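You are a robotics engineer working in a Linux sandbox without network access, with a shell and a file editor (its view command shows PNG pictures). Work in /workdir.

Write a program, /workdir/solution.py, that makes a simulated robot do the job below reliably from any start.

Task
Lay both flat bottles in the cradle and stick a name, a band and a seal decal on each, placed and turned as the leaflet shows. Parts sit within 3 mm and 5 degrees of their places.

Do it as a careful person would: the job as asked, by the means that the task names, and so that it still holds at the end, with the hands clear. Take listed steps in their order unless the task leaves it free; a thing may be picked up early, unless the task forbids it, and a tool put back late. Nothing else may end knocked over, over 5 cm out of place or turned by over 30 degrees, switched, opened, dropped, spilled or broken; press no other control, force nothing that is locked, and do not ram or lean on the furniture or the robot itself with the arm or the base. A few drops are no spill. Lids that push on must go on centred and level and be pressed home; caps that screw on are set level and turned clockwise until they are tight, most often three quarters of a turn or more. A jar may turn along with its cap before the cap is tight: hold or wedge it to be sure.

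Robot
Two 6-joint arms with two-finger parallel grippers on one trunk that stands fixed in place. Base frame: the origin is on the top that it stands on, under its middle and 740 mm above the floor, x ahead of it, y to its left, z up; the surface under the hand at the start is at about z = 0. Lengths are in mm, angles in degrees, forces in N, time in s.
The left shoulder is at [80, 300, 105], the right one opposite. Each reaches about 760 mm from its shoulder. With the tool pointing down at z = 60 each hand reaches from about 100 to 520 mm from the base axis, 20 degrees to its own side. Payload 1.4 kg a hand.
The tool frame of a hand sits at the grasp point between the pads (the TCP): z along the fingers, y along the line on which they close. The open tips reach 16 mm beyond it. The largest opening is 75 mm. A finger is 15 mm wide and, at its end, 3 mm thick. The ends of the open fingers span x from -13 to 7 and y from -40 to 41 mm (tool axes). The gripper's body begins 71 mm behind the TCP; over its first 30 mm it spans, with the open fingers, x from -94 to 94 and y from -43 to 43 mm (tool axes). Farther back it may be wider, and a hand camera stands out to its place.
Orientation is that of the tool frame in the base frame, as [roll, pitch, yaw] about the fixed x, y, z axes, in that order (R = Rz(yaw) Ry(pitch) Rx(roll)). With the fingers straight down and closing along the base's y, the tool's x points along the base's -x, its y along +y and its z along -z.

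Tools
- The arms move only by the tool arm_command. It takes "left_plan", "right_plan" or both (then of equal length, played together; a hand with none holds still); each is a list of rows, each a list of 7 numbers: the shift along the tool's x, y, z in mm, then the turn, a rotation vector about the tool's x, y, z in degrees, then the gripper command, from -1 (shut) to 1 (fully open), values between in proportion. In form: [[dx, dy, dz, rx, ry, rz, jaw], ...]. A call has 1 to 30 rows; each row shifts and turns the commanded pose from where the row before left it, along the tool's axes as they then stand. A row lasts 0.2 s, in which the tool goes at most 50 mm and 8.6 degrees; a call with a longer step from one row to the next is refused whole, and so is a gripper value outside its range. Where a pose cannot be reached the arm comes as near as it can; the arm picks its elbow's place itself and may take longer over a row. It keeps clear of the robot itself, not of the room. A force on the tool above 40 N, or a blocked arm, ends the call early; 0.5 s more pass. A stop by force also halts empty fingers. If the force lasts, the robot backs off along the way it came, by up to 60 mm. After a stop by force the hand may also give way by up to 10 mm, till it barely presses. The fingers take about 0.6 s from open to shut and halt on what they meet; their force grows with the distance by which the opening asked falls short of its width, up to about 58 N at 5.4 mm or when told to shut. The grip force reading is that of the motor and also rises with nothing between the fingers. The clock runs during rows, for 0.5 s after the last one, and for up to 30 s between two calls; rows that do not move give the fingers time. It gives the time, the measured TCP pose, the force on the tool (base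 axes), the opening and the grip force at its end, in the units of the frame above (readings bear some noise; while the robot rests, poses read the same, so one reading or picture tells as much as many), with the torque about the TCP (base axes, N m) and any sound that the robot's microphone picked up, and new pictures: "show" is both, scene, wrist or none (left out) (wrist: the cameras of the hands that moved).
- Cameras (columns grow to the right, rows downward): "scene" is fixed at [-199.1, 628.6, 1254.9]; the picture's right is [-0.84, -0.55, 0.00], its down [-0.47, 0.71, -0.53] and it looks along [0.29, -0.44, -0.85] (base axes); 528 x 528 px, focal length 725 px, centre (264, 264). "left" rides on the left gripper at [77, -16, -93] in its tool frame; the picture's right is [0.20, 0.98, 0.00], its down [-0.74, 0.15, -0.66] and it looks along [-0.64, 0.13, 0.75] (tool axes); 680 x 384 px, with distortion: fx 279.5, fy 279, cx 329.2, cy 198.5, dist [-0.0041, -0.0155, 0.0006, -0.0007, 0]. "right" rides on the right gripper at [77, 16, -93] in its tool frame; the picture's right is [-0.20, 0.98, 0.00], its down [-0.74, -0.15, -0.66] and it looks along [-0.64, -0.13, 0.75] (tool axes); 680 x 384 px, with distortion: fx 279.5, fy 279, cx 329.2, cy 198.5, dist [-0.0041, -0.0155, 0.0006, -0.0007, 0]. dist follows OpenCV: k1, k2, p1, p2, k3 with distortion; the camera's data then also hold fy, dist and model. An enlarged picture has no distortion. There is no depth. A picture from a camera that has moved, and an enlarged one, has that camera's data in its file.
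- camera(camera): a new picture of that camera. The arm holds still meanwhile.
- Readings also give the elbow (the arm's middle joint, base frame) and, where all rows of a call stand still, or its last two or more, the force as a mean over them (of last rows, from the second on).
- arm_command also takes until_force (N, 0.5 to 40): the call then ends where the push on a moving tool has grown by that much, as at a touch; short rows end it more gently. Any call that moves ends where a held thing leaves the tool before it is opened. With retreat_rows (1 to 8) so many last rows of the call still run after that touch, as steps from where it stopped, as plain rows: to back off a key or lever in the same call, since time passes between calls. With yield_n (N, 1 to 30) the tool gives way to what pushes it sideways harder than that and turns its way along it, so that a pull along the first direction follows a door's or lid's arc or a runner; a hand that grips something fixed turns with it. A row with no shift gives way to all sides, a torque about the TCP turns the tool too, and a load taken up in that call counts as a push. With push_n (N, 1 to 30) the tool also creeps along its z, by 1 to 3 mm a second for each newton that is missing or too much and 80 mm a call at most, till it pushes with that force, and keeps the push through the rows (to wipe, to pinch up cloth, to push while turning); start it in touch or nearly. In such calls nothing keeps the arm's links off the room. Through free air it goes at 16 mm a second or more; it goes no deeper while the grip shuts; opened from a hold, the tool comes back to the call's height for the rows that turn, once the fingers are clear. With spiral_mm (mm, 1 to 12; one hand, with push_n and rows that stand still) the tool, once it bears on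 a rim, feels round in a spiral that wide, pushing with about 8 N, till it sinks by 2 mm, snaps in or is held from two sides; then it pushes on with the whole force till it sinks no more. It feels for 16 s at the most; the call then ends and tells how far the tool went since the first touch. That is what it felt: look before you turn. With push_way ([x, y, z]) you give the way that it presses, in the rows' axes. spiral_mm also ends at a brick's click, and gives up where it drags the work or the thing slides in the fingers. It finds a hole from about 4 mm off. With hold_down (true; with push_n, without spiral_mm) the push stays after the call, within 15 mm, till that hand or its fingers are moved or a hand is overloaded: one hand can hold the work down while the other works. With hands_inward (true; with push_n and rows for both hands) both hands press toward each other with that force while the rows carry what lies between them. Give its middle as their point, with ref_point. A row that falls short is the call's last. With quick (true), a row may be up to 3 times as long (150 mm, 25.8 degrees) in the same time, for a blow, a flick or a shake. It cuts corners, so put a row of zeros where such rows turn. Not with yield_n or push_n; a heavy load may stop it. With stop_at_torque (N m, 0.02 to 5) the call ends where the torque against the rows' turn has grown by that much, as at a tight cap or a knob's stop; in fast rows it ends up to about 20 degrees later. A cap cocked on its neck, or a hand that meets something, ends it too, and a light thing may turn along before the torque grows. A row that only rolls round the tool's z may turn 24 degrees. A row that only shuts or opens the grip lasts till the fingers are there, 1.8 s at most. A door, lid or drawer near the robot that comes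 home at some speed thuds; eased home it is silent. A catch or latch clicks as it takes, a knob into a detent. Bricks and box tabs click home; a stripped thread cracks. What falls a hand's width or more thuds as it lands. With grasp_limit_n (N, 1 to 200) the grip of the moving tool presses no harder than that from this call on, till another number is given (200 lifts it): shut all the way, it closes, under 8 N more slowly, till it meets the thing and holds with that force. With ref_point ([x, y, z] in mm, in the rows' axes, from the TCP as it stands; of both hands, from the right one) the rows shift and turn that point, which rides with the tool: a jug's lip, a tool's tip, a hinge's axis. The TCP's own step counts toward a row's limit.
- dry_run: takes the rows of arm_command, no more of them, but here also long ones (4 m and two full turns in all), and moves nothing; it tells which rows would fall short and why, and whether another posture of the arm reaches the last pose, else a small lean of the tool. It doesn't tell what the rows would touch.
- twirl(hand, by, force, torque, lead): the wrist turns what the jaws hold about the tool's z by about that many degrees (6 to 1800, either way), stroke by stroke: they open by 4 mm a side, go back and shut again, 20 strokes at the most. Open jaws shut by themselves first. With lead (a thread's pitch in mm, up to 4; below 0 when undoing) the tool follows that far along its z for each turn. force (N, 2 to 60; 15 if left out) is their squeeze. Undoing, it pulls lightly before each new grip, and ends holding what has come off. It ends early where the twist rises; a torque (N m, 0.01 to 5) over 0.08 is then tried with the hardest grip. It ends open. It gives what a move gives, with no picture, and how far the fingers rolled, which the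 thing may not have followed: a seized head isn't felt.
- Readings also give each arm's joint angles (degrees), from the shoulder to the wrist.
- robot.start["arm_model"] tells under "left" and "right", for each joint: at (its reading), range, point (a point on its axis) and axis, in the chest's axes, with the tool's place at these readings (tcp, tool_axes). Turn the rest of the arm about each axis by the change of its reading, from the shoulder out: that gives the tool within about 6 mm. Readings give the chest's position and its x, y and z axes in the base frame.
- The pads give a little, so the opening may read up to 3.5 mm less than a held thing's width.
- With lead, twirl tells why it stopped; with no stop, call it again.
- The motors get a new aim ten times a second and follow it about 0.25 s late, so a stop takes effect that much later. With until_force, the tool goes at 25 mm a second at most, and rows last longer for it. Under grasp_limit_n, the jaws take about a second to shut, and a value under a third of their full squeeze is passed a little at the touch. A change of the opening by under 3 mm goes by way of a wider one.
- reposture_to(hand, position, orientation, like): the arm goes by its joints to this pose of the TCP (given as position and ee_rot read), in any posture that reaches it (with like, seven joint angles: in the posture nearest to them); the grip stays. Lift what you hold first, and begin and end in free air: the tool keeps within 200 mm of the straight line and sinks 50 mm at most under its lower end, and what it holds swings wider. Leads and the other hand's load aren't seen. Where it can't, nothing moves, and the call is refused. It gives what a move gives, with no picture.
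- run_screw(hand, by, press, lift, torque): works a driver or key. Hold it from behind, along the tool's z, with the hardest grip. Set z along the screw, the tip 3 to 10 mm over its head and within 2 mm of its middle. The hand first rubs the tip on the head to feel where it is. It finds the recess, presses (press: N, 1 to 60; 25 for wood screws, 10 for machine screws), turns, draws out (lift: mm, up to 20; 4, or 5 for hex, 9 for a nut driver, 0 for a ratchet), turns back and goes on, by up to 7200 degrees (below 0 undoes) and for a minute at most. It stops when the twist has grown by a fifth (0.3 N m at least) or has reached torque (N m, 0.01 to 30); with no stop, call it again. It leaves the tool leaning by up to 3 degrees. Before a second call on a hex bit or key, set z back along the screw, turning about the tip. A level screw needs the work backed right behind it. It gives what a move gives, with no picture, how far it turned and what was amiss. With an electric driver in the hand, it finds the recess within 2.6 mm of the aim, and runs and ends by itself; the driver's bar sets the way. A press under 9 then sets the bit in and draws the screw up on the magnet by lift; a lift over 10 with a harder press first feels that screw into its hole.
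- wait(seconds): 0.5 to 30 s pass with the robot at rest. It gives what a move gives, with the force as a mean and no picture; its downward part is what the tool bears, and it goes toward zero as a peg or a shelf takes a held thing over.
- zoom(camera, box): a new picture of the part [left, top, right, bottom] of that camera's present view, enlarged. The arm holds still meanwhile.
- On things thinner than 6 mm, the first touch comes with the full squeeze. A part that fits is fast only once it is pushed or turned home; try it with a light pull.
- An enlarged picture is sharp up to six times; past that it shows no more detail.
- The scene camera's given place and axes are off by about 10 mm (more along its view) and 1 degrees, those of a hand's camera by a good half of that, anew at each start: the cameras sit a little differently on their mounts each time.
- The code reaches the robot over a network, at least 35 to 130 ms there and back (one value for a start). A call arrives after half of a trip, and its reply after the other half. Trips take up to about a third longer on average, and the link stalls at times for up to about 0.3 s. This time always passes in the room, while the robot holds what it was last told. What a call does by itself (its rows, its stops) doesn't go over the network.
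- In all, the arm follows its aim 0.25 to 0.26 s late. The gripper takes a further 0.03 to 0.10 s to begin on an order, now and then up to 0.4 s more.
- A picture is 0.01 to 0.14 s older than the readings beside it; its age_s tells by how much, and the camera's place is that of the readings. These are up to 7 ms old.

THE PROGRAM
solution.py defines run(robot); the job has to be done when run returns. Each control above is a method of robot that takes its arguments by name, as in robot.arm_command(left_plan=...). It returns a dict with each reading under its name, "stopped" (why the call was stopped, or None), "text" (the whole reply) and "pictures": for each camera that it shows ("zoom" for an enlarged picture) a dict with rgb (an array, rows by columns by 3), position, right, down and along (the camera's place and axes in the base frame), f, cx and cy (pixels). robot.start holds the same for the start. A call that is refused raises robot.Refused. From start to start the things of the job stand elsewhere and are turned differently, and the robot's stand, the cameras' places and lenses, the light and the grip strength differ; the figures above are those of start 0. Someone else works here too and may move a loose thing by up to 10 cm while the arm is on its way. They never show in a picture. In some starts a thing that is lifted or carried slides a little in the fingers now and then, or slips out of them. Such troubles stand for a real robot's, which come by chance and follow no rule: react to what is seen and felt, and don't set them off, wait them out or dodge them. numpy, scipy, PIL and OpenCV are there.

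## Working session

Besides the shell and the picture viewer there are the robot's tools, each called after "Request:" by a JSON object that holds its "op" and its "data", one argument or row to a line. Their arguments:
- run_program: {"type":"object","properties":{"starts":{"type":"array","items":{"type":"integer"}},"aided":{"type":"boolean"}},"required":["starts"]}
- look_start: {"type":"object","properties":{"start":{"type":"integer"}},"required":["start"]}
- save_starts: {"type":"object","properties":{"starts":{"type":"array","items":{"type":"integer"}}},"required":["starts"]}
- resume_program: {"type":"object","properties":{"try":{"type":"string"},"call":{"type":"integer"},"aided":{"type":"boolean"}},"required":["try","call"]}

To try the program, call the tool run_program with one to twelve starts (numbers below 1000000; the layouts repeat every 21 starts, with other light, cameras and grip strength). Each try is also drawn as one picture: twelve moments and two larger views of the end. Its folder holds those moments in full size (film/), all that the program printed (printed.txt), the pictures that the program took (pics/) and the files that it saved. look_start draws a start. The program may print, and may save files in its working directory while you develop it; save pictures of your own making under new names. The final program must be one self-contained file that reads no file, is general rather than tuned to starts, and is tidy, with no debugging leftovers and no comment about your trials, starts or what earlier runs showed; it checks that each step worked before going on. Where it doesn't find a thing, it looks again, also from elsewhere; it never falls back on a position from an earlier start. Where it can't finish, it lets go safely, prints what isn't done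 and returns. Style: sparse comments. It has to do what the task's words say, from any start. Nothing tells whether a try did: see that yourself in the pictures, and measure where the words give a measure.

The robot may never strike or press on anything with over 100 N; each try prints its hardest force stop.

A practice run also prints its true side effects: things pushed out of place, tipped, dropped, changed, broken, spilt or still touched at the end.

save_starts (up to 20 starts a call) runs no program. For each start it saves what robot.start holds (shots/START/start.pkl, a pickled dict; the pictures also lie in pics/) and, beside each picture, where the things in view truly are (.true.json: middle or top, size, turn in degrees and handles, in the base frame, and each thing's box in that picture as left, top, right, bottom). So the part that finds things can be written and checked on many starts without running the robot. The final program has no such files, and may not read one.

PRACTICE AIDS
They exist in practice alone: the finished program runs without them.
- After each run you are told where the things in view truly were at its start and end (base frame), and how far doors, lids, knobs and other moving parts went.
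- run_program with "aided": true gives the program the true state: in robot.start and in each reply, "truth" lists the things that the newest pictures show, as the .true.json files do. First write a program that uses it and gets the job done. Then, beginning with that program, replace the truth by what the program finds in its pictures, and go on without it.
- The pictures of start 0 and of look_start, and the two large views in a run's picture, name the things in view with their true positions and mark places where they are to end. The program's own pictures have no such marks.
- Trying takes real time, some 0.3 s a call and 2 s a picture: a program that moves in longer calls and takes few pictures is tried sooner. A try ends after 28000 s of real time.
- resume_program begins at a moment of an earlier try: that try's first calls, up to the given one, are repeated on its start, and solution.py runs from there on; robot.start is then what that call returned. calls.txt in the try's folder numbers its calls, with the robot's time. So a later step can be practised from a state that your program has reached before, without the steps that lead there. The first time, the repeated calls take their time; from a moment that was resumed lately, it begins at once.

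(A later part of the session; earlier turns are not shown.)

```bash
cd /workdir; cat dev/belief.py
```

```text
# ---------------------------------------------------------------- where things and hands truly are

Fit = namedtuple("Fit", "x P hits surprise")
Hits = namedtuple("Hits", "good tried weakest")
TRIM = np.array([0.0, 25.0, 80.0, 75.0, 90.0, 0.0])
MASSES = [(1, (0, 0, 130), 1.3), (2, (-50, 0, 125), 1.0), (3, (-40, 0, 60), 0.45), (4, (0, 0, 0), 0.4),
          (5, (5, 0, 85), 0.7)]


def gravity_torque(hand, q):
    F, s = link_frames(hand, q), SIDE[hand]
    axes = [-s * F[0][:3, 2], F[1][:3, 1], F[2][:3, 1], F[3][:3, 1], -s * F[4][:3, 0], -s * F[5][:3, 2]]
    torque = np.zeros(6)
    for k, centre, mass in MASSES:
        p = apply(F[k], centre)
        for j in range(k + 1):
            d = p - F[j][:3, 3]
            torque[j] += 0.00981 * mass * (d[0] * axes[j][1] - d[1] * axes[j][0])
    return torque


def tally(points):
    """Counts edge points, each given by the way it faces and whether it was hit; also the share for the worst way."""
    ways = points[:, :2] / (np.linalg.norm(points[:, :2], axis=1)[:, None] + 1e-9)
    good, tried = (w.T @ ways + 3 * np.eye(2) for w in (ways * points[:, 2:], ways))
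    return Hits(int(points[:, 2].sum()), len(points), float(np.linalg.eigvals(np.linalg.solve(tried, good)).real.min()))


class Stance:
    """An arm as its motors read it; `lag` is command less reading."""

    def __init__(self, hand, q, lag=np.zeros(6), gap=75.0):
        self.hand, self.q, self.gap = hand, q, gap
        self.read, self.load, self.push = forward(hand, q)[:3, 3], gravity_torque(hand, q), np.tanh(lag / 0.2)


class Belief:
    """Kalman filter over the arms' errors, the cameras' mounts and the places of things."""

    def __init__(self, mounts):
        self.mounts, self.at, self.rest, self.known = mounts, {}, {}, set()
        self.x, self.P, self.prior = np.zeros(0), np.zeros((0, 0)), np.zeros(0)
        self.trim = {h: Stance(h, TRIM) for h in SIDE}
        for h in SIDE:
            self.set((h, "base"), (1.8, 1.8, 1.8, 0.35, 0.6, 0.4), (0, 0, 0, 0, -1, 0))
            self.set((h, "joint"), (0.4, 0.6, 0.7, 3.2, 2.0, 3.0))
            self.set((h, "sag"), (0.01, 0.03, 0.07, 0.22, 0.25, 0.25), (0, 0.06, 0.03, 0.43, 0.65, 0.4))
            self.set((h, "play"), (0.06,) * 6, (-0.14, -0.05, -0.04, -0.06, -0.05, -0.07))
            self.set((h, "mount"), (4, 4, 11, 0.6, 0.6, 0.6))
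            self.set((h, "now"), (0.1,) * 6)

    def set(self, key, sigma, value=0.0):
        if key not in self.at:
            n = len(self.x)
            self.at[key] = np.arange(n, n + len(sigma))
            self.x, self.P, self.prior = (np.pad(a, (0, len(sigma))) for a in (self.x, self.P, self.prior))
        i = self.at[key]
        self.x[i], self.P[i], self.P[:, i] = value, 0, 0
        self.P[i, i], self.prior[i] = np.square(sigma), sigma if key[0] in SIDE else 30
        self.known.add(key)

    def doubt(self, keep):
        """Keeps only this share of what the pictures have told, before they are gone through again."""
        P = np.linalg.inv(keep * np.linalg.inv(self.P) + (1 - keep) * np.diag(self.prior ** -2))
        self.P = (P + P.T) / 2

    def forget(self, key):
        """The states stay in place, unused until the thing is set anew."""
        self.known.discard(key)

    def loosen(self, key, sigma):
        i = self.at[key]
        self.P[i, i] += np.square(sigma)

    def moved(self, hand, degrees):
        """The part of an arm's error that no model covers fades as the arm moves."""
        i, keep = self.at[hand, "now"], math.exp(-degrees / 25) * 0.9
        self.x[i] *= keep
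        self.P[i] *= keep
        self.P[:, i] *= keep
        self.P[i, i] += 0.1 ** 2 * (1 - keep ** 2)

    def base(self, hand, x):
        """An arm's errors grow from a posture in which its tool is about where it is read."""
        bent = forward(hand, TRIM + x[self.at[hand, "joint"]] + x[self.at[hand, "sag"]] * self.trim[hand].load)
        return pose(None, self.trim[hand].read) @ twist(x[self.at[hand, "base"]]) @ pose(None, -bent[:3, 3])

    def bias(self, st, x):
        part = {k: x[self.at[st.hand, k]] for k in ("joint", "sag", "play", "now")}
        return part["joint"] + part["now"] + part["sag"] * st.load + part["play"] * st.push

    def tool(self, st, x=None):
        x = self.x if x is None else x
        return self.base(st.hand, x) @ forward(st.hand, st.q + self.bias(st, x))

    def joints(self, hand, T, lag=np.zeros(6)):
        """Readings at which the tool is truly at T."""
        q = inverse(hand, inv(self.base(hand, self.x)) @ T)
        return None if q is None else q - self.bias(Stance(hand, q, lag), self.x)

    def mount(self, hand, x=None):
        return self.mounts[hand] @ twist((self.x if x is None else x)[self.at[hand, "mount"]])

    def camera(self, view, x=None):
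        return self.tool(view.stance, x) @ self.mount(view.stance.hand, x)

    def thing(self, key, x=None):
        """A lying thing's pose in the room; a held one's pose in the tool's frame."""
        v = (self.x if x is None else x)[self.at[key]]
        return self.rest[key] @ twist(v) if key[0] == "held" else flat_pose(*v, self.rest.get(key, 0.0))

    def seen_from(self, view, key, x=None):
        x = self.x if x is None else x
        if key[0] in ("fingers", "held"):
            T = inv(self.mount(key[1], x))
            return T @ self.thing(key, x) if key[0] == "held" else T
        return inv(self.camera(view, x)) @ self.thing(key, x)

    def slope(self, view, key):
        """How a thing's pose in the camera's frame changes with the state."""
        parts = [key] if key in self.at else []
        parts += [(view.stance.hand, k) for k in ("mount", "base", "joint", "sag", "play", "now")]
        J, back = np.zeros((6, len(self.x))), inv(self.seen_from(view, key))
        for i in np.concatenate([self.at[k] for k in parts]):
            x = self.x.copy()
            x[i] += 0.01
            D = self.seen_from(view, key, x) @ back
            J[:, i] = np.r_[D[:3, 3], D[2, 1], D[0, 2], D[1, 0]] / 0.01
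        return J

    def attach(self, view, key):
        """A thing that was just placed by a picture shares the error of that picture's camera."""
        J, i = self.slope(view, key), self.at[key]
        weight = np.c_[np.eye(3), np.cross(np.eye(3), self.seen_from(view, key)[:3, 3]).T]
        weight = np.r_[weight, np.c_[np.zeros((3, 3)), 60 * np.eye(3)]]
        own, F = weight @ J[:, i], np.eye(len(self.x))
        J[:, i] = 0
        F[i] -= np.linalg.lstsq(own, weight @ J, rcond=None)[0]
        self.P = F @ self.P @ F.T

    def covered(self, view, Q, x=None):
        """Which points, given in the camera's frame, are hidden by fingers, arms or things."""
        boxes = [(self.seen_from(view, key, x) @ T, half) for key, (T, half) in view.screens]
        balls = placed(inv(self.camera(view, x)), view.balls)
        return (sample(view.mask, view.pixel(Q)) > 0.5) | behind_boxes(Q, boxes) | behind_balls(Q, balls)

    def contours(self, view, solids, x):
        """For each solid, the points of its outline that should be in sight."""
        out = []
        for solid in solids:
            T = self.seen_from(view, solid.key, x)
            p, normal = outline(view, T, solid.corners)
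            ok = p[:, 2] > solid.cut
            if solid.key[0] != "fingers" and len(p):
                ok &= ~self.covered(view, apply(T, p), x)
            if solid.key[0] == "bottle" and self.rest[solid.key]:
                ok &= ~behind_boxes(1.3 * apply(T, p), [(T @ HEEL_STOP[0], HEEL_STOP[1])])
            if ok.any():
                out.append((solid, p[ok], normal[ok], view.pixel(apply(T, p[ok]))))
        return out

    def gradient(self, view, key, p, normal, x, slopes):
        Q = apply(self.seen_from(view, key, x), p)
        g = np.c_[normal, -(normal * Q[:, :2]).sum(1) / Q[:, 2]] * view.f[0] / Q[:, 2:]
        return view.pixel(Q), np.c_[g, np.cross(Q, g)] @ slopes[key]

    def search(self, view, solids, slopes):
        """Tries out the few ways in which the picture is most uncertain; gives the best state and its roughness."""
        parts = self.contours(view, solids, self.x)
        if sum(len(p) for _, p, _, _ in parts) < 12:
            return self.x, 0.0
        J = np.concatenate([np.stack([self.gradient(view, s.key, p, n * 0 + e, self.x, slopes)[1] for e in np.eye(2)], 1)
                            for s, p, n, _ in parts])
        root = np.linalg.cholesky(self.P)
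        U, S, Vt = np.linalg.svd(J.reshape(-1, len(self.x)) @ root, full_matrices=False)
        spread = S / math.sqrt(len(J))
        n = min(int((spread > 2).sum()), 4)
        if not n:
            return self.x, 3 * spread[0]
        step = max(2.5, (np.prod(6.6 * spread[:n]) / 30000) ** (1 / n))
        z = np.stack(np.meshgrid(*[np.arange(-int(3.3 * s / step), int(3.3 * s / step) + 1) * step / s
                                   for s in spread[:n]]), -1).reshape(-1, n)
        z = z[(z ** 2).sum(1) < 11].astype(np.float32)
        modes, score, k = (U[:, :n] * S[:n]).reshape(-1, 2, n).astype(np.float32), -0.4 * (z ** 2).sum(1), 0
        every = len(J) // 160 + 1
        for solid, p, normal, uv in parts:
            at = uv[::every].astype(np.float32) + np.einsum("nij,hj->hni", modes[k:k + len(p):every], z)
            fall = -(sample(colour_slope(view, solid.colour, 0.6 * step), at) * normal[::every]).sum(2)
            score += np.clip(fall / (2 * solid.least), -0.3, 1).sum(1)
            k += len(p)
        return self.x + root @ Vt[:n].T @ z[np.argmax(score)], 1.5 * step + 3 * spread[n]

    def fit(self, view, solids):
        """State and covariance that agree with the picture, and for each thing how many of its edge points did."""
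        slopes = {k: self.slope(view, k) for k in {s.key for s in solids}}
        x, reach = self.search(view, solids, slopes)
        grain = max(1.0, view.f[0] / 400)
        x, reach, info = x.copy(), np.clip(reach, 4 * grain, 14 * grain), np.linalg.inv(self.P)
        while True:
            found, hits = [], {}
            for solid, p, normal, uv in self.contours(view, solids, x):
                offset, steep = find_edges(colour_map(view, solid.colour), uv, normal, reach, solid.least)
                found.append((solid.key, p, normal, uv + normal * offset[:, None], steep > 0))
            for scale in (reach / 2.5, reach / 4, reach / 5):
                H, pull, points = info.copy(), info @ (x - self.x), {}
                for key, p, normal, edge, met in found:
                    uv, J = self.gradient(view, key, p, normal, x, slopes)
                    r = ((uv - edge) * normal).sum(1)
                    w = met / (1 + (r / scale) ** 2) ** 1.5 / (2.5 * scale) ** 2
                    H += J.T @ (J * w[:, None])
                    pull += J.T @ (w * r)
                    ways = J[:, self.at[key][:2]] if key in self.at else normal
                    points.setdefault(key, []).append(np.c_[ways, met & (np.abs(r) < 1.1 * grain)])
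                x -= np.linalg.solve(H, pull)
            if reach <= 2.5 * grain:
                P, hits = np.linalg.inv(H), {key: tally(np.concatenate(rows)) for key, rows in points.items()}
                return Fit(x, (P + P.T) / 2, hits, float((x - self.x) @ info @ (x - self.x)))
            reach = max(2.5 * grain, reach * 0.6)
```

```bash
cd /workdir; cat dev/eyes.py dev/scout.py dev/move.py
```

```text
# ---------------------------------------------------------------- looking

class Eyes(Arms):
    """Finds the things and keeps the belief up to date."""

    def __init__(self, robot):
        super().__init__(robot)
        self.slots = {(kind, side): (side, flat_pose(*d.on_feeder, 0, LINER_Z + 0.3))
                      for kind, d in DECALS.items() for side in SIDE}
        self.holding, self.leaflet, self.rng = {}, None, np.random.default_rng(0)

    def things(self, h=None):
        return [k for k in THINGS + [("held", h)] if k in self.belief.known]

    def solids(self, key):
        if key == CRADLE:
            return cradle_solids([side for side in SIDE if not self.belief.rest.get(("bottle", side))])
        if key[0] == "feeder":
            return feeder_solids(key, self.stock(key[1]))
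        return [Solid(key, BOTTLE, "red", 18, 16 if key[0] == "bottle" and self.belief.rest[key] else -1)]

    def stock(self, side):
        return [(kind, T) for (kind, _), (feeder, T) in self.slots.items() if feeder == side]

    def seat(self, side):
        return self.belief.thing(CRADLE) @ pose(None, (SEAT_X, SIDE[side] * BED_Y, SEAT_Z))

    def body(self, h):
        return arm_balls(h, self.q(h), hand_balls(h, self.opening(h)))

    def shoot(self, h, points=None):
        """A picture from a hand's camera; an enlarged one of the points, if there are any."""
        if points is None:
            picture = self.robot.camera(camera=h)["pictures"][h]
        else:
            lens = self.lens[h]
            uv = lens.pixel(apply(inv(self.tool(h) @ self.belief.mount(h)), points))
            size = lens.size * np.clip((np.ptp(uv, axis=0) / lens.size).max(), 0.25, 0.9)
            corner = np.clip((uv.min(0) + uv.max(0) - size) / 2, 0, lens.size - size)
            picture = self.robot.zoom(camera=h, box=[int(v) for v in (*corner, *(corner + size))])["pictures"]["zoom"]
        view = View(picture, self.stance(h))
        view.balls = np.r_[MAST, self.body(OTHER[h]), self.body(h)[:12]]
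        return self.prepare(view)

    def prepare(self, view):
        h = view.stance.hand
        view.mask = finger_mask(view, self.belief.mount(h), view.stance.gap)
        view.screens = [(key, b) for key in self.things(h) for b in screens_of(key)]
        return view

    def accept(self, fit):
        self.belief.x, self.belief.P = fit.x, fit.P

    def find_fingers(self, views):
        """The camera's place on the hand, from the fingers' outline against the brighter backgrounds."""
        h, view = views[0].stance.hand, copy.copy(views[0])
        grey = np.sort([v.rgb.mean(2) for v in views], 0)[-2].astype(np.float32)
        view.maps = {"dark": -cv2.GaussianBlur(np.minimum(grey, np.median(grey[:190])), (0, 0), 0.6)}
        fit = self.belief.fit(view, finger_solids(h, view.stance.gap))
        good, tried, _ = fit.hits.get(("fingers", h), (0, 1, 0))
        note("fingers", h, good, tried, fit.x[self.belief.at[h, "mount"]])
        if good > 0.7 * tried:
            self.accept(fit)
        return good > 0.7 * tried

    def update(self, view, keys=None):
        """Fits the known things to a picture. Gives those that were confirmed and those that were missed."""
        keys, missed = self.things(view.stance.hand) if keys is None else keys, set()
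        for key in keys:
            self.belief.loosen(key, 0.04)
        while keys:
            fit = self.belief.fit(view, [s for key in keys for s in self.solids(key)])
            share = {key: min(n.good / n.tried, 1.5 * n.weakest) for key, n in fit.hits.items() if n.tried >= 12}
            note("  fit", {k: [*v[:2], round(v[2], 2)] for k, v in fit.hits.items()}, round(fit.surprise, 1))
            if not share:
                break
            worst = min(share, key=share.get)
            if share[worst] > 0.3 and fit.surprise < 45:
                if sum(n.good for n in fit.hits.values()) < 25:
                    break
                self.accept(fit)
                return {key for key in share if share[key] >= 0.5 and fit.hits[key].good >= 25}, missed
            keys = [key for key in share if key != worst]
            missed.add(worst)
        return set(), missed

    def region(self, key):
        x, y = PLAN[..., 0], PLAN[..., 1]
        region = (x > 40) & (x < 460)
        if key != CRADLE:
            middle = self.belief.thing(CRADLE)[1, 3] if CRADLE in self.belief.known else 0.0
            region &= SIDE[key[1]] * (y - middle) > 20
        for other in self.things():
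            if other != key and other[0] == key[0]:
                region &= np.linalg.norm(PLAN - self.belief.thing(other)[:2, 3], axis=2) > 70
        return region

    def guesses(self, view, key):
        """Places (x, y, yaw, level) where a thing may be, going by the colours in a picture."""
        z, parts = pattern(key[0], self.stock(key[-1]))
        plan = plan_view(view, self.belief.camera(view), z)
        yaws = range(-180, 180, 5) if key[0] == "feeder" and len(parts) > 2 else range(-90, 90, 5)
        score, (x, y, yaw) = best_match([plan], parts, yaws, self.region(key))
        places = [(x, y, yaw, 0.0)] if score > 0.55 else []
        if key[0] == "bottle" and places:
            places.append((*((x, y) - 26 * rot("z", yaw)[:2, 0]), wrap(yaw + 180), 0.0))
        if key[0] == "bottle" and CRADLE in self.belief.known:
            seat = self.seat(key[1])
            places.append((*seat[:2, 3], yaw_of(seat), SEAT_Z))
        return places

    def detect(self, view, key):
        """Looks for a thing anywhere in the picture, and takes it into the belief if its edges bear that out."""
        before, best = self.belief, (0.55, self.belief)
        view.screens = [s for s in view.screens if s[0] != key]
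        for *place, level in self.guesses(view, key):
            self.belief = copy.deepcopy(before)
            self.belief.set(key, (3.5, 3.5, 2.5), place)
            self.belief.rest[key] = level
            if not level:
                self.belief.attach(view, key)
            fit = self.belief.fit(view, self.solids(key))
            good, tried, weakest = fit.hits.get(key, (0, 1, 0))
            share = min(good / tried, 2 * weakest) - 0.06 * (key[0] == "bottle" and abs(place[2]) > 90)
            note("  detect", key, np.array(place), level, good, tried, round(weakest, 2), fit.x[self.belief.at[key]])
            if good >= 40 and share > best[0]:
                self.accept(fit)
                best = share, self.belief
        self.belief = best[1]
        self.prepare(view)

    def find_leaflet(self, views):
        z, parts = pattern("leaflet")
        plans = [plan_view(v, self.belief.camera(v), z) for v in views]
        score, place = best_match(plans, parts, range(-30, 31, 3), PLAN[..., 0] > 300)
        note("leaflet", round(score, 2), place)
        self.leaflet = flat_pose(*place) if score > 0.4 else None


# ---------------------------------------------------------------- going about and looking round

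def area(x, y, a=130, b=130):
    return patch(flat_pose(x, y, 0), a, b)


class Scout(Planner):
    """Moves the arms through the room, one at a time, and finds the things."""

    def travel(self, h, goal, alone=True):
        if alone:
            self.park(OTHER[h])
        if h in self.adrift:
            self.cmd[h] = self.q(h)
        for margin in (22.0, 12.0):
            way = self.space(h).path(self.cmd[h], goal, margin)
            if way is not None:
                if not self.follow(h, way):
                    raise Trouble("the %s arm was stopped on its way" % h)
                return
        raise Trouble("there is no free way for the %s arm" % h)

    def travel_to(self, h, T, alone=True):
        q = self.belief.joints(h, T)
        if joint_room(q) < 0.5:
            raise Trouble("a pose is out of reach")
        self.travel(h, q, alone)
        self.resync(h)

    def park(self, h):
        if np.abs(self.q(h) - PARK).max() > 5:
            self.travel(h, PARK, False)

    def look_at(self, points, dist, hands=SIDE, steep=50, away=()):
        options = [self.viewpoint(h, points, dist, steep, away) for h in hands]
        _, h, q = min(options, key=lambda o: o[0] + 15 * (np.abs(self.q(o[1]) - PARK).max() < 5))
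        if q is None:
            raise Trouble("there is no place to look from")
        self.travel(h, q)
        return self.shoot(h)

    def scan(self, view, keys=THINGS):
        self.update(self.prepare(view))
        for key in keys:
            if key not in self.belief.known:
                self.detect(view, key)

    def replay(self, views):
        for view in views:
            self.belief.moved(view.stance.hand, 90)
            self.scan(view)

    def survey(self):
        for h in SIDE:
            self.follow(h, [self.cmd[h], np.array([self.cmd[h][0], -12, 93, 83, 90, 0])])
            self.park(h)
        views = {}
        for h, s in SIDE.items():
            areas = [area(160, 470 * s, 110, 70), area(280, 380 * s), area(250, 200 * s), area(230, 30 * s, 150)]
            views[h] = [self.look_at(points, 330, [h]) for points in areas]
            while not self.find_fingers(views[h]):
                if len(views[h]) > 7:
                    raise Trouble("the %s fingers can't be made out" % h)
                views[h].append(self.look_at(area(280, self.rng.uniform(100, 450) * s, 60, 60), 260, [h]))
            self.replay(views[h][::-1])
        self.find_leaflet(views["left"] + views["right"])
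        for key in THINGS:
            if key not in self.belief.known:
                self.search(key)
        for h in ("right", "left"):
            places = []
            for _ in range(2):
                views[h].append(self.look_at(self.extent(CRADLE), 230, [h], away=places))
                self.update(views[h][-1])
                places.append(views[h][-1].told[:3, 3])
        self.belief.doubt(0.08)
        for h in ("right", "left"):
            self.find_fingers(views[h])
            self.replay(views[h])

    def search(self, key, near=None):
        self.belief.forget(key)
        s = SIDE.get(key[-1], 0)
        areas = [area(270, 350 * s), area(160, 470 * s, 110, 90), area(240, 180 * s), area(340, 480 * s), area(200, 40 * s)]
        places = []
        for points in ([] if near is None else [area(*near)]) + areas * 2:
            view = self.look_at(points, 330, away=places)
            self.scan(view, [key])
            if key in self.belief.known:
                return view
            places.append(view.told[:3, 3])
        raise Trouble("the %s can't be found" % " ".join(key[::-1]))

    def locate(self, key, hands=SIDE, away=()):
        """Takes a close look at a thing, and looks for it anew if it isn't where it was."""
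        for _ in range(3):
            if key not in self.belief.known:
                self.search(key)
            view = self.look_at(self.extent(key), 200, hands, 40, away)
            if self.confirm(view, key):
                return view
            away = [*away, view.told[:3, 3]]
            if key not in self.belief.known:
                self.search(key, self.belief.thing(key)[:2, 3])
        raise Trouble("the %s can't be made out" % " ".join(key[::-1]))

    def confirm(self, view, key):
        found, missed = self.update(view)
        if key in missed and key != CRADLE:
            self.belief.forget(key)
            self.detect(view, key)
        return key in found

    def expect(self, h, key):
        """A look on the way to a thing. A thing that has moved ends the step; a poor view of it doesn't."""
        view, before = self.shoot(h), self.belief.thing(key)
        if key in self.update(view)[1]:
            self.detect(view, key)
            if np.any(np.array(apart(before, self.belief.thing(key))) > 5):
                raise Trouble("the %s has moved" % key[0])
            return False
        return True


# ---------------------------------------------------------------- moving the arms

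TIP = np.array([-1.0, 0.0, 16.0])
DROOP = np.array([0.0, -0.06, -0.1, -0.02, 0.0, 0.0])
STIFFNESS = np.array([80.0, 80.0, 80.0, 10.0, 10.0, 10.0])  # N m per radian
JOINT_SETS = [list(c) for n in (1, 2, 3, 4, 6) for c in itertools.combinations(range(6), n)]


class Trouble(Exception):
    pass


def read_pose(reply, hand):
    R = Rotation.from_euler("xyz", reply[hand + "_ee_rot"], degrees=True).as_matrix()
    return pose(R, reply[hand + "_position"])


def read_joints(reply, hand):
    q = np.delete(np.array(reply[hand + "_joint angles"], float), 2)
    solved = inverse(hand, read_pose(reply, hand))
    return q if solved is None or np.abs(solved - q).max() > 0.5 else (q + solved) / 2


def slack(hand, q):
    """How far each joint trails its command."""
    return (0.23, 0.21, 0.2, 0.55, 0.48, 0.34) + (0, 0.066, 0.06, 0, 0, 0) * np.abs(gravity_torque(hand, q))


def tip_error(now, goal):
    turn = untwist(pose(goal[:3, :3] @ now[:3, :3].T))[3:]
    return np.r_[apply(goal, TIP) - apply(now, TIP), turn]


def bearing(hand, q, force):
    """The command under which the fingertips push with a force where they stand."""
    J = np.array([tip_error(forward(hand, q), forward(hand, q + e * 0.01))[:3] * 100 for e in np.eye(6)])
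    give = np.degrees(np.degrees(J @ force / 1000) / STIFFNESS)
    return np.clip(q + give + np.tanh(give / 0.3) * slack(hand, q), LIMITS[:, 0] + 0.3, LIMITS[:, 1] - 0.3)


def shifted(T, x=0.0, y=0.0, z=0.0):
    return pose(None, (x, y, z)) @ T


class Arms:
    """Keeps track of both arms' commands and brings the tools to true poses."""

    def __init__(self, robot):
        self.robot, self.reply = robot, robot.start
        self.cmd = {h: self.q(h) for h in SIDE}
        self.gap = {h: self.opening(h) for h in SIDE}
        self.adrift = set(SIDE)
        self.lens = {h: View(robot.start["pictures"][h]) for h in SIDE}
        self.belief = Belief({h: inv(read_pose(self.reply, h)) @ self.lens[h].told for h in SIDE})

    def q(self, h):
        return read_joints(self.reply, h)

    def opening(self, h):
        return self.reply[h + "_finger_gap"]

    def stance(self, h):
        return Stance(h, self.q(h), self.cmd[h] - self.q(h), self.opening(h))

    def tool(self, h):
        return self.belief.tool(self.stance(h))

    def rows(self, h, start, plan, gaps):
        """Rows as the robot rounds them, and the command that they truly lead to."""
        aim, rows = forward(h, start), []
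        for q, gap in zip(plan, gaps):
            v = untwist(inv(aim) @ forward(h, q))
            v = np.r_[v[:3].round(1), v[3:].round(2)]
            aim = aim @ twist(v)
            rows.append([*map(float, v), float(min(1.0, gap / 37.5 - 1))])
        end = inverse(h, aim)
        return rows, plan[-1] if end is None or np.abs(end - plan[-1]).max() > 0.5 else end

    def divided(self, h, a, b, mm):
        """Joint commands from a to b, in steps that fit into a row."""
        for n in itertools.count(int(np.abs(b - a).max() / 8) + 1):
            qs = [a + (b - a) * k / n for k in range(1, n + 1)]
            steps = np.array(self.rows(h, a, qs, [0] * n)[0])
            if np.linalg.norm(steps[:, :3], axis=1).max() < mm and np.linalg.norm(steps[:, 3:6], axis=1).max() < 8.2:
                return qs

    def send(self, h, way, gaps=None, mm=35.0, **options):
        """Plays joint commands, at least one row for each; tells whether the arm went through with them.

        The robot may take a bending decal for one that has left the fingers, so that stop doesn't end the move."""
        legs = zip([self.cmd[h], *way], way, [self.gap[h]] * len(way) if gaps is None else gaps)
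        plan, gaps = zip(*[(q, gap) for a, b, gap in legs for q in self.divided(h, a, b, mm)])
        before, done, pinching = self.q(h), True, self.opening(h) < 3
        for k in range(0, len(plan), 30):
            rows, self.cmd[h] = self.rows(h, self.cmd[h], plan[k:k + 30], gaps[k:k + 30])
            self.reply = self.robot.arm_command(**{h + "_plan": rows}, **options)
            self.gap[h] = gaps[k + len(rows) - 1]
            if self.reply["stopped"] or "out of reach" in self.reply["text"]:
                note("stopped:", self.reply["stopped"] or self.reply["text"].split("out of reach")[-1][40:150].replace("\n", " "))
                self.cmd[h], done = self.q(h), False
                self.adrift.add(h)
                alarm = re.search(r"row (\d+).*left the tool", self.reply["stopped"] or "")
                if alarm and pinching:
                    k += max(int(alarm[1]), 1)
                    done = k >= len(plan) or self.send(h, plan[k:] + plan[-1:], gaps[k:] + gaps[-1:], mm, **options)
                break
        self.belief.moved(h, np.abs(self.q(h) - before).max())
        return done

    def grip(self, h, gap, **options):
        self.send(h, [self.cmd[h]], [gap], **options)

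    def resync(self, h):
        """Rows are relative, so stops and rounding lead the command astray; this sets it anew as an absolute pose."""
        T = forward(h, self.cmd[h])
        position, angles = T[:3, 3].round(), Rotation.from_matrix(T[:3, :3]).as_euler("xyz", degrees=True).round(1)
        q = inverse(h, pose(Rotation.from_euler("xyz", angles, degrees=True).as_matrix(), position))
        if q is None:
            return
        try:
            self.reply = self.robot.reposture_to(hand=h, position=position.tolist(), orientation=angles.tolist(),
                                                 like=np.insert(q, 2, 0).tolist())
            self.cmd[h] = q
            self.adrift.discard(h)
        except self.robot.Refused:
            pass

    def follow(self, h, way, mm=35.0):
        """Goes along a path that is straight in the joints."""
        done = self.send(h, way[1:] + way[-1:], mm=mm)
        if done and h in self.adrift:
            self.resync(h)
        return done

    def glide(self, h, targets, mm=5.0, gaps=None, **options):
        """Goes in straight lines through true poses, each joint led by its slack. Gaps: one for each pose."""
        A, at, cmd, plan = self.tool(h), self.q(h), self.cmd[h], []
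        for T in targets:
            v = untwist(inv(A) @ T)
            n = 1 if gaps else int(max(np.linalg.norm(v[:3]) / mm, np.linalg.norm(v[3:]) / 4)) + 1
            for k in range(1, n + 1):
                q = self.belief.joints(h, A @ twist(v * k / n), cmd - at)
                if joint_room(q) < 0.3 or np.abs(q - at).max() > 25:
                    raise Trouble("a pose is out of reach")
                moving = np.abs(q - at) > 0.15
                cmd = np.where(moving, q + np.sign(q - at) * slack(h, q) + DROOP, cmd)
                at = np.where(moving, q, at)
                plan.append(np.clip(cmd, LIMITS[:, 0] + 0.3, LIMITS[:, 1] - 0.3))
            A = T
        if gaps:
            return self.send(h, plan + plan[-1:], [self.gap[h], *gaps], **options)
        return self.send(h, plan + plan[-1:], **options)

    def settle(self, h, T, tol=0.9, tries=8, care=(1, 1, 1)):
        """Nudges as few joints as will do, since each one moves in small jerks. Gives the tip's distance.

        Care: how much a miss counts along each of the tool's axes."""
        weight = np.diag([1, 1, 1, 0.55, 0.55, 0.55])
        weight[:3, :3] = np.diag(care) @ T[:3, :3].T
        for left in range(tries, -1, -1):
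            miss = weight @ tip_error(self.tool(h), T)
            off = np.linalg.norm(miss[:3])
            note("    try", miss.round(1))
            if not left or off > 15 or (off < tol and np.linalg.norm(miss[3:]) < 0.85 / min(care)):
                note("  settle", tries - left, miss.round(1))
                return off
            q, best = self.q(h), (np.inf, None)
            J = np.array([weight @ tip_error(forward(h, q), forward(h, q + e * 0.01)) * 100 for e in np.eye(6)]).T
            for joints in JOINT_SETS:
                A, step = J[:, joints], np.zeros(6)
                step[joints] = np.linalg.solve(A.T @ A + 0.05 * np.eye(len(joints)), A.T @ miss)
                cost = np.sum((J @ step - miss) ** 2) + 0.13 ** 2 * np.sum(A ** 2)
                if cost < best[0] and np.abs(step[joints]).min() > 0.12 and joint_room(q + step) > 1.1:
                    best = cost, step
            if best[1] is None:
                return off
            step, lag, play = best[1], self.cmd[h] - q - DROOP, slack(h, q)
            lead = np.maximum(play, np.sign(step) * lag - 0.5 * np.abs(step)) * np.sign(step)
            cmd = q + DROOP + np.where(step != 0, step + lead, np.clip(lag, -0.6 * play, 0.6 * play))
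            if not self.send(h, [cmd, cmd]):
                return off

    def bear(self, h, newtons):
        """Presses the fingertips down. Gives the force felt."""
        q = self.q(h)
        give = bearing(h, q, (0, 0, -newtons)) - q
        n = int(np.abs(give).max() / 2) + 3
        self.send(h, [q + give * min(k / n, 1) for k in range(1, n + 4)])
        note("  bear", self.reply[h + "_ft_force"], tip_error(forward(h, q), forward(h, self.q(h))).round(1))
        return self.reply[h + "_ft_force"][2]

    def ease(self, h):
        q, give = self.q(h), self.cmd[h] - self.q(h)
        n = int(np.abs(give).max() / 2) + 3
        self.send(h, [q + give * k / n for k in range(n - 1, -1, -1)])
        if h in self.adrift:
            self.resync(h)

    def reach(self, h, T, mm=5.0, tol=0.9, tries=8):
        if not self.glide(h, [T], mm):
            raise Trouble("the %s arm was stopped" % h)
        return self.settle(h, T, tol, tries)
```

```bash
cd /workdir; cat dev/decals.py
```

```text
# ---------------------------------------------------------------- the decals

DABS = {"name": [(0, 0), (14, 0), (26, 0), (-14, 0), (-26, 0)],
        "band": [(0, 0), (10, 0), (18, 0), (-10, 0), (-18, 0)],
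        "seal": [(0, 0), (10, 0), (-10, 0), (0, 8), (0, -8)]}


class Labeller(Mover):
    """Peels the decals off their feeders and sticks them on."""

    def __init__(self, robot):
        super().__init__(robot)
        self.prints = {}

    def close_up(self, h, T, kind, margin):
        return self.shoot(h, patch(T, DECALS[kind].length / 2 + margin, DECALS[kind].width / 2 + margin, 0))

    def learn(self, side):
        """Takes the look of a feeder's decals while they are still untouched."""
        key, places, decals = ("feeder", side), [], [(kind, side) for kind in DECALS]
        for _ in range(3):
            h = self.locate(key, away=places).stance.hand
            view = self.shoot(h, patch(self.on_feeder(decals[0]), 40, 68, 0))
            self.update(view, [key])
            for decal in decals:
                look = Print(decal[0], view, inv(self.belief.camera(view)) @ self.on_feeder(decal))
                note("print", decal, round(look.quality, 1))
                if decal not in self.prints or look.quality > self.prints[decal].quality:
                    self.prints[decal] = look
            if min(self.prints[decal].quality for decal in decals) > 6:
                return
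            places.append(view.told[:3, 3])

    def measure(self, view, decal, place, **options):
        found = self.prints[decal].find(view, inv(self.belief.camera(view)) @ place, **options)
        note("measure", view.stance.hand[0], decal, round(found[0], 2), found[1], round(found[2], 1), "true", relative(self, decal), truth(self, decal[0]))
        return found

    def gauge(self, h, decal, **options):
        """Measures a decal against its bottle, both in one enlarged picture."""
        key = ("bottle", decal[1])
        self.belief.loosen(key, (2.0, 0.4, 0.4))
        view = self.shoot(h, self.extent(key))
        self.update(view, [key])
        return self.measure(view, decal, self.on_bottle(decal), **options)

    def find_on_feeder(self, decal):
        side, places = self.slots[decal][0], []
        for reach in (9, 20, 30):
            view = self.locate(("feeder", side), away=places)
            close = self.close_up(view.stance.hand, self.on_feeder(decal), decal[0], reach + 3)
            score, offset, _ = self.measure(close, decal, self.on_feeder(decal), reach=reach)
            if score > 0.55:
                if np.abs(offset).max() > 1.2:
                    self.slots[decal] = side, self.slots[decal][1] @ flat_pose(*offset)
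                return
            places.append(view.told[:3, 3])
        del self.slots[decal]
        raise Trouble("the decal is no longer on its feeder")

    def peel(self, decal, pinch):
        """Scoops up the overhanging flap and pulls the decal off. Gives the fingertips' distance from the fold."""
        h, kind, key, pitch = pinch.hand, decal[0], ("feeder", self.slots[decal][0]), pinch.pick
        gaps, way = scoop_path(kind, pitch, pinch.skew)

        def at(tip):
            return pinch_pose(fold_frame(self.on_feeder(decal), kind), pinch, pitch, *tip, self.gap[h])

        def still_there(reach=3):
            place = self.on_feeder(decal)
            return self.measure(self.close_up(h, place, kind, 12), decal, place, reach=reach)[0]

        self.park(OTHER[h])
        self.grip(h, gaps[0])
        self.travel_to(h, at(way[0] + 22 * ray(pitch) + (0, 10)))
        for tip in (way[0] + 22 * ray(pitch), way[0]):
            if not self.expect(h, key) and still_there() < 0.5:
                raise Trouble("the feeder isn't where it was")
            self.reach(h, at(tip), 4, 1.2, 4)
        self.update(self.shoot(h))
        self.spy("behind", decal, h)
        self.reach(h, at(way[1]), 2, 1.2)
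        self.spy("under", decal, h)
        for gap in gaps[1:]:
            self.glide(h, [at(tip) for tip in way[2 if gap == gaps[1] else -1:]], 2)
            self.settle(h, at(way[-1]), 1.1, 8, (0.4, 1, 0.5))
            self.spy("ready", decal, h)
            self.grip(h, gap, grasp_limit_n=6)
        self.grip(h, 0, grasp_limit_n=200)
        self.spy("shut", decal, h)
        tip = apply(inv(fold_frame(self.on_feeder(decal), kind)) @ self.tool(h), TIP)[[0, 2]]
        stand, rest = float(tip @ ray(pitch)), DECALS[kind].length - DECALS[kind].flap
        note("stand", tip, stand)
        arc = [tip + ((1, 0) + ray(pitch * t)) * (0.4 * rest, rest) for t in (0.25, 0.5, 0.75, 1)]
        self.glide(h, [at(tip) for tip in arc + [arc[-1] + (0, 15)]], 3)
        self.spy("peeled", decal, h)
        if np.linalg.norm(tip_error(self.tool(h), at(arc[-1] + (0, 15)))[:3]) > 9:
            self.glide(h, [at(arc[1])], 3)
            self.grip(h, gaps[0])
            raise Trouble("the decal doesn't come off")
        if still_there(14) > 0.5:
            raise Trouble("the decal stayed on the feeder")
        out = inv(at((0, 0)))[:3, :3] @ self.on_feeder(decal)[:3, :3] @ rot("y", pitch)[:, 0]
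        self.holding[h] = decal, np.array([(*(TIP + out * s), 13) for s in np.arange(8, DECALS[kind].length - 12, 12)])
        return stand

    def lay(self, decal, pinch, stand):
        """Draws the decal down from its far end, lifting it again until it lies right, and lets go of it."""
        h, kind, pitch, aim, trail = pinch.hand, decal[0], pinch.lay, flat_pose(-1.1, 0, 0), np.zeros(6)
        arc, rise, eyes, landings = fold_path(kind, pitch, stand), fold_path(kind, pitch, stand, -1), [h], []

        def at(tip):
            return pinch_pose(fold_frame(self.on_bottle(decal) @ aim, kind), pinch, pitch, *tip, 0)

        def post_lookout(away=()):
            poses = [at(tip) for tip in (arc[0], arc[-1] + (0, 22), (-DECALS[kind].flap - 6, 25))]
            cost, eye, q = self.lookout(decal, h, poses, away)
            note("lookout", cost)
            if cost < 130 + 80 * len(away):
                self.travel(eye, q, False)
                self.update(self.shoot(eye))
                eyes[:] = eye, h

        def observe():
            for attempt in range(3):
                for eye in eyes:
                    found = self.gauge(eye, decal, held=True, reach=9 + 4 * attempt)
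                    if found[0] > (0.6, 0.5, 0.4)[attempt]:
                        return found[1:]
                post_lookout([(self.tool(eyes[0]) @ self.belief.mount(eyes[0]))[:3, 3]])
            raise Trouble("the decal can't be seen on the bottle")

        self.travel_to(h, at(arc[-1] + (0, 22)))
        post_lookout()
        for z in (10, 3):
            self.update(self.shoot(h))
            self.reach(h, at(arc[-1] + (0, z)), 4, 1.5, 3)
        self.glide(h, [at(tip) for tip in arc[:1:-1]], 2.5)
        for attempt in range(10):
            self.update(self.shoot(h))
            self.settle(h, at(arc[2]), 0.7, 6)
            self.glide(h, [at(arc[1]), at(arc[0] - (0, 0.5))], 2)
            for _ in range(3):
                if self.bear(h, 5) > 3 or tip_error(self.tool(h), at(arc[0]))[2] > 6:
                    break
            self.ease(h)
            offset, height = observe()
            landings.append(offset)
            near = math.hypot(*offset[:2]) < 1.4 + 0.1 * attempt and abs(offset[2]) < 2.4 + 0.15 * attempt
            if near or attempt == 9 or attempt > 1 and np.ptp(landings[-3:], axis=0).max() < 0.3:
                break
            now = inv(self.on_bottle(decal)) @ self.tool(h) @ inv(at(arc[0])) @ self.on_bottle(decal) @ aim
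            note("now", untwist(now), "aim", untwist(aim))
            lift = [shifted(self.tool(h), *(at(tip) - at(arc[0]))[:3, 3]) for tip in (*rise[1:], rise[-1] + (0, 5))]
            now = flat_pose(*now[:2, 3], yaw_of(now), np.clip(now[2, 3] + 0.5, -4, 2))
            trail = (trail + untwist(inv(aim) @ now) * (1, 1, 0, 0, 0, 1)) / 2
            aim = inv(flat_pose(*offset)) @ now @ twist(-trail)
            self.glide(h, lift + [at(tip) for tip in (arc[-1] + (0, 4), *arc[:1:-1])], 3)
        snapshot(self, "letgo", decal, pinch, offset, height)
        self.finish(decal, pinch, flat_pose(*offset), height)

    def finish(self, decal, pinch, offset, height):
        """Lets go while the free hand holds the decal down, since the glue on the lower finger can drag it away."""
        h, free, spot = pinch.hand, OTHER[pinch.hand], (0.9 * DECALS[decal[0]].flap, 0)
        R = self.choose_pin(h, self.on_bottle(decal) @ offset, spot, DECALS[decal[0]].flap)
        if R is None:
            return self.let_go(decal, pinch, self.on_bottle(decal) @ offset, height)
        self.grip(free, 0)
        self.travel_to(free, standoff(dab_pose(self.on_bottle(decal) @ offset, R, spot)), False)
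        self.update(self.shoot(free))
        down = dab_pose(self.on_bottle(decal) @ offset, R, spot)
        self.reach(free, shifted(down, z=7), 4, 1.2, 4)
        self.dab(free, down, 10)
        self.spy("pinned", decal, h)
        self.let_go(decal, pinch, self.on_bottle(decal) @ offset, height)
        self.ease(free)
        self.glide(free, [shifted(self.tool(free), z=7), standoff(down)], 5)

    def cramp(self, h, T):
        """How near the command for pressing at a pose comes to the mast, which the robot would refuse."""
        balls = arm_balls(h, bearing(h, self.belief.joints(h, T), (0, 0, -12)), hand_balls(h, 0))
        return 2 * max(0, 30 - ball_gaps(balls[2:], MAST).min())

    def choose_pin(self, h, place, spot, flap):
        """How to turn the free hand so that it can press a spot of the decal that hand h holds and then leaves."""
        free, mine, options = OTHER[h], hand_balls(OTHER[h], 0), []
        ends = self.tool(h), shifted(self.tool(h), *place[:3, :3] @ (-flap, 0, 25))
        holder = np.concatenate([placed(T, hand_balls(h, 13)) for T in ends])
        for lean, toward, roll in itertools.product(range(0, 50, 12), range(0, 360, 30), range(0, 360, 30)):
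            R = rot("z", toward) @ rot("y", lean) @ rot("z", roll - toward) @ rot("y", 180)
            poses = dab_pose(place, R, spot, 2), standoff(dab_pose(place, R, spot))
            gaps = np.min([ball_gaps(placed(T, mine), holder) for T in poses], 0)
            near = min(gaps[:-N_TIP].min(), gaps.min() + 7)
            room = joint_room(inverse(free, poses[0]))
            if near > 8 and room > 3 and (lean or not toward):
                strain = self.strain(free, [(T, 0) for T in poses], other=self.body(h) - (0, 0, 0, 12))
                if strain is not None:
                    strain += 2 * self.cramp(free, poses[0])
                    options.append((0.4 * lean + 0.5 * strain + max(20 - near, 0) + max(15 - room, 0), len(options), R,
                                    (lean, toward, roll, near, room, strain)))
        note("pin", len(options), options and min(options)[::3])
        return min(options)[2] if options else None

    def let_go(self, decal, pinch, place, height):
        """Lowers the flap on the finger that its glue clings to, and draws that finger off level with the bottle."""
        h, flap, frame, along = pinch.hand, DECALS[decal[0]].flap, fold_frame(place, decal[0]), ray(pinch.lay)
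        T, low = self.tool(h), skim_height(pinch.lay, pinch.skew)
        tip = apply(inv(frame) @ T, TIP)[[0, 2]]
        depth = np.clip(flap - (tip - (0, np.clip(height, 0, 3))) @ along, 3, flap - 2)
        flattest = math.degrees(math.asin(min((low + depth * along[1]) / flap, 1)))
        wide = np.clip(depth * math.tan(math.radians(min(pinch.lay - flattest, 65))) + 4, 9, 13)
        start = tip + along[::-1] * (-wide / 2, wide / 2)
        way = [(flap + 1) * ray(angle) - depth * along for angle in np.linspace(pinch.lay - 20, flattest, 3)]
        way = np.minimum.accumulate([start] + [np.maximum(p, (-99, low)) for p in way + [(-flap - 4, low)]])[1:]
        note("let go", tip, round(depth, 1), round(flattest), round(wide), start, way.round(1).tolist())

        def at(lower):
            x, z = lower - start
            return shifted(T, *frame[:3, :3] @ (x, 0, z))

        self.spy("down", decal, h)
        self.grip(h, wide)
        self.holding.pop(h, None)
        self.spy("open", decal, h)
        if not self.glide(h, [at(p) for p in way], 1):
            self.glide(h, [at(way[-1])], 1)
        self.spy("off", decal, h)
        self.glide(h, [at(way[-1] + (-2, 4)), at(way[-1] + (-2, 25))], 3)

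    def choose_dab(self, decal):
        options = []
        for h, yaw, lean, tip in itertools.product(SIDE, range(0, 360, 90), (0, -12, 12, -24, 24, -36, 36), (0, -15, 15)):
            R = rot("z", yaw_of(self.on_bottle(decal)) + yaw) @ rot("x", lean) @ rot("y", 180 + tip)
            cost = 0.6 * abs(lean) + abs(tip) + 15 * (yaw % 180 == 0) + 10 * (np.abs(self.q(h) - PARK).max() < 5)
            if not options or cost < min(options)[0]:
                spots = DABS[decal[0]]
                steps = [(dab_pose(self.on_bottle(decal), R, spot, z), 0) for spot in spots[2::2] for z in (2, 25)]
                strain = self.strain(h, steps)
                if strain is not None:
                    options.append((cost + strain + max(self.cramp(h, T) for T, _ in steps), len(options), h, R))
        if not options:
            raise Trouble("no hand can press the decal on")
        return min(options)[2:]

    def dab(self, h, down, newtons):
        """Comes down from above to a pose, deeper if need be, and stays there pressing."""
        for depth in (0.5, 2.5, 4.5):
            rise = max(0, down[2, 3] + 7 - self.tool(h)[2, 3])
            self.glide(h, [shifted(self.tool(h), z=rise), shifted(down, z=7), shifted(down, z=-depth)], 3)
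            if self.bear(h, newtons) > 0.58 * newtons:
                return True
            self.ease(h)
        return False

    def press(self, decal):
        h, R = self.choose_dab(decal)
        note("dab", h, R[:, 2], R[:, 1])
        self.park(OTHER[h])
        self.grip(h, 0)
        self.travel_to(h, dab_pose(self.on_bottle(decal), R, (0, 0), 25))
        self.update(self.shoot(h))
        for spot in DABS[decal[0]]:
            if not self.dab(h, dab_pose(self.on_bottle(decal), R, spot), 12):
                raise Trouble("the decal couldn't be pressed on")
            self.ease(h)
        self.glide(h, [shifted(self.tool(h), z=30)], 5)

    def inspect(self, decal):
        """The decal's distance from its place and its turn, or None if it isn't seen there."""
        places = []
        for _ in range(3):
            view = self.locate(("bottle", decal[1]), away=places)
            score, (x, y, turn), _ = self.gauge(view.stance.hand, decal)
            if score > 0.6:
                return math.hypot(x, y), abs(turn)
            places.append(view.told[:3, 3])
        return None

    def fetch(self, decal, failed):
        """Picks a decal up, if possible in a way that hasn't failed yet. Gives also where it lay."""
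        self.find_on_feeder(decal)
        lays = [(least + 25 * failed.count(pinch[:3]), extra + 25 * failed.count(pinch[:3]), pinch)
                for least, extra, pinch in self.ways_to_lay(decal)]
        cost, pinch = self.choose_pinch(decal, sorted(lays))
        if pinch is None:
            self.present(self.slots[decal][0])
            raise Trouble("no hand can carry it there")
        note(decal, cost, pinch)
        failed.append(pinch[:3])
        stand, source = self.peel(decal, pinch), self.on_feeder(decal)
        del self.slots[decal]
        return pinch, stand, source

    def give_up(self, decal, pinch, stand, source):
        """Lays a decal back where it came from."""
        arc, frame = fold_path(decal[0], pinch.pick, stand, 0), fold_frame(source, decal[0])
        way = [pinch_pose(frame, pinch, pinch.pick, *tip, 0) for tip in (arc[-1] + (0, 22), *arc[::-1])]
        try:
            self.travel_to(pinch.hand, way[0])
            self.glide(pinch.hand, way, 3)
            self.let_go(decal, pinch._replace(lay=pinch.pick), source, 0)
        finally:
            self.holding.clear()

    def stick(self, decal):
        failed, pinch, reason = [], None, "it isn't to be seen on the bottle"
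        self.load(decal[1], 1.2)
        for _ in range(8):
            try:
                if decal in self.slots:
                    pinch, stand, source = self.fetch(decal, failed)
                if self.holding:
                    self.lay(decal, pinch, stand)
                if not self.inspect(decal):
                    break
                return self.press(decal)
            except Trouble as trouble:
                note("TROUBLE", decal, trouble)
                reason = trouble
                self.free_hands()
                if pinch:
                    pinch = pinch._replace(lay=min(pinch.lay + 5, 90))
        if self.holding:
            self.give_up(decal, pinch, stand, source)
        raise Trouble(reason)

    def spy(self, *a):
        pass


# ---------------------------------------------------------------- the job

def attempt(job, what, step, *arguments):
    try:
        return step(*arguments)
    except (Trouble, job.robot.Refused) as trouble:
        print("Trouble with %s: %s" % (what, trouble))
        job.free_hands()


def work(job):
    """Does the job; gives what a last look finds undone."""
    job.survey()
    for side in SIDE:
        job.learn(side)
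    loaded = [side for side in SIDE if attempt(job, "the %s bottle" % side, job.load, side)]
    checkpoint(job, "bottles")
    for side in loaded:
        attempt(job, "the %s feeder" % side, job.present, side)
    checkpoint(job, "feeders")
    for decal in itertools.product(DECALS, loaded):
        attempt(job, "the %s %s" % decal[::-1], job.stick, decal)
        checkpoint(job, "".join(decal))
    undone = ["the %s feeder isn't back in its place" % key[1] for key in list(job.homes)
              if not attempt(job, "the %s feeder" % key[1], job.put_back, key)]
    for side in SIDE:
        if side not in loaded or not attempt(job, "the %s bottle" % side, job.load, side, 1.1):
            undone.append("the %s bottle isn't seated in the cradle" % side)
        for kind in DECALS:
            error = attempt(job, "the %s %s" % (side, kind), job.inspect, (kind, side))
            if not error or error[0] > 3 or error[1] > 5:
                undone.append("the %s %s isn't in its place" % (side, kind))
    return undone


def finish_job(job):
    try:
        undone = work(job)
    except (Trouble, job.robot.Refused) as trouble:
        undone = ["no bottle is laid or labelled, since %s" % trouble]
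    for h in SIDE:
        attempt(job, "the %s arm" % h, job.park, h)
    print("Not done: %s." % "; ".join(undone) if undone else "Both bottles lie in the cradle with their three decals.")
```

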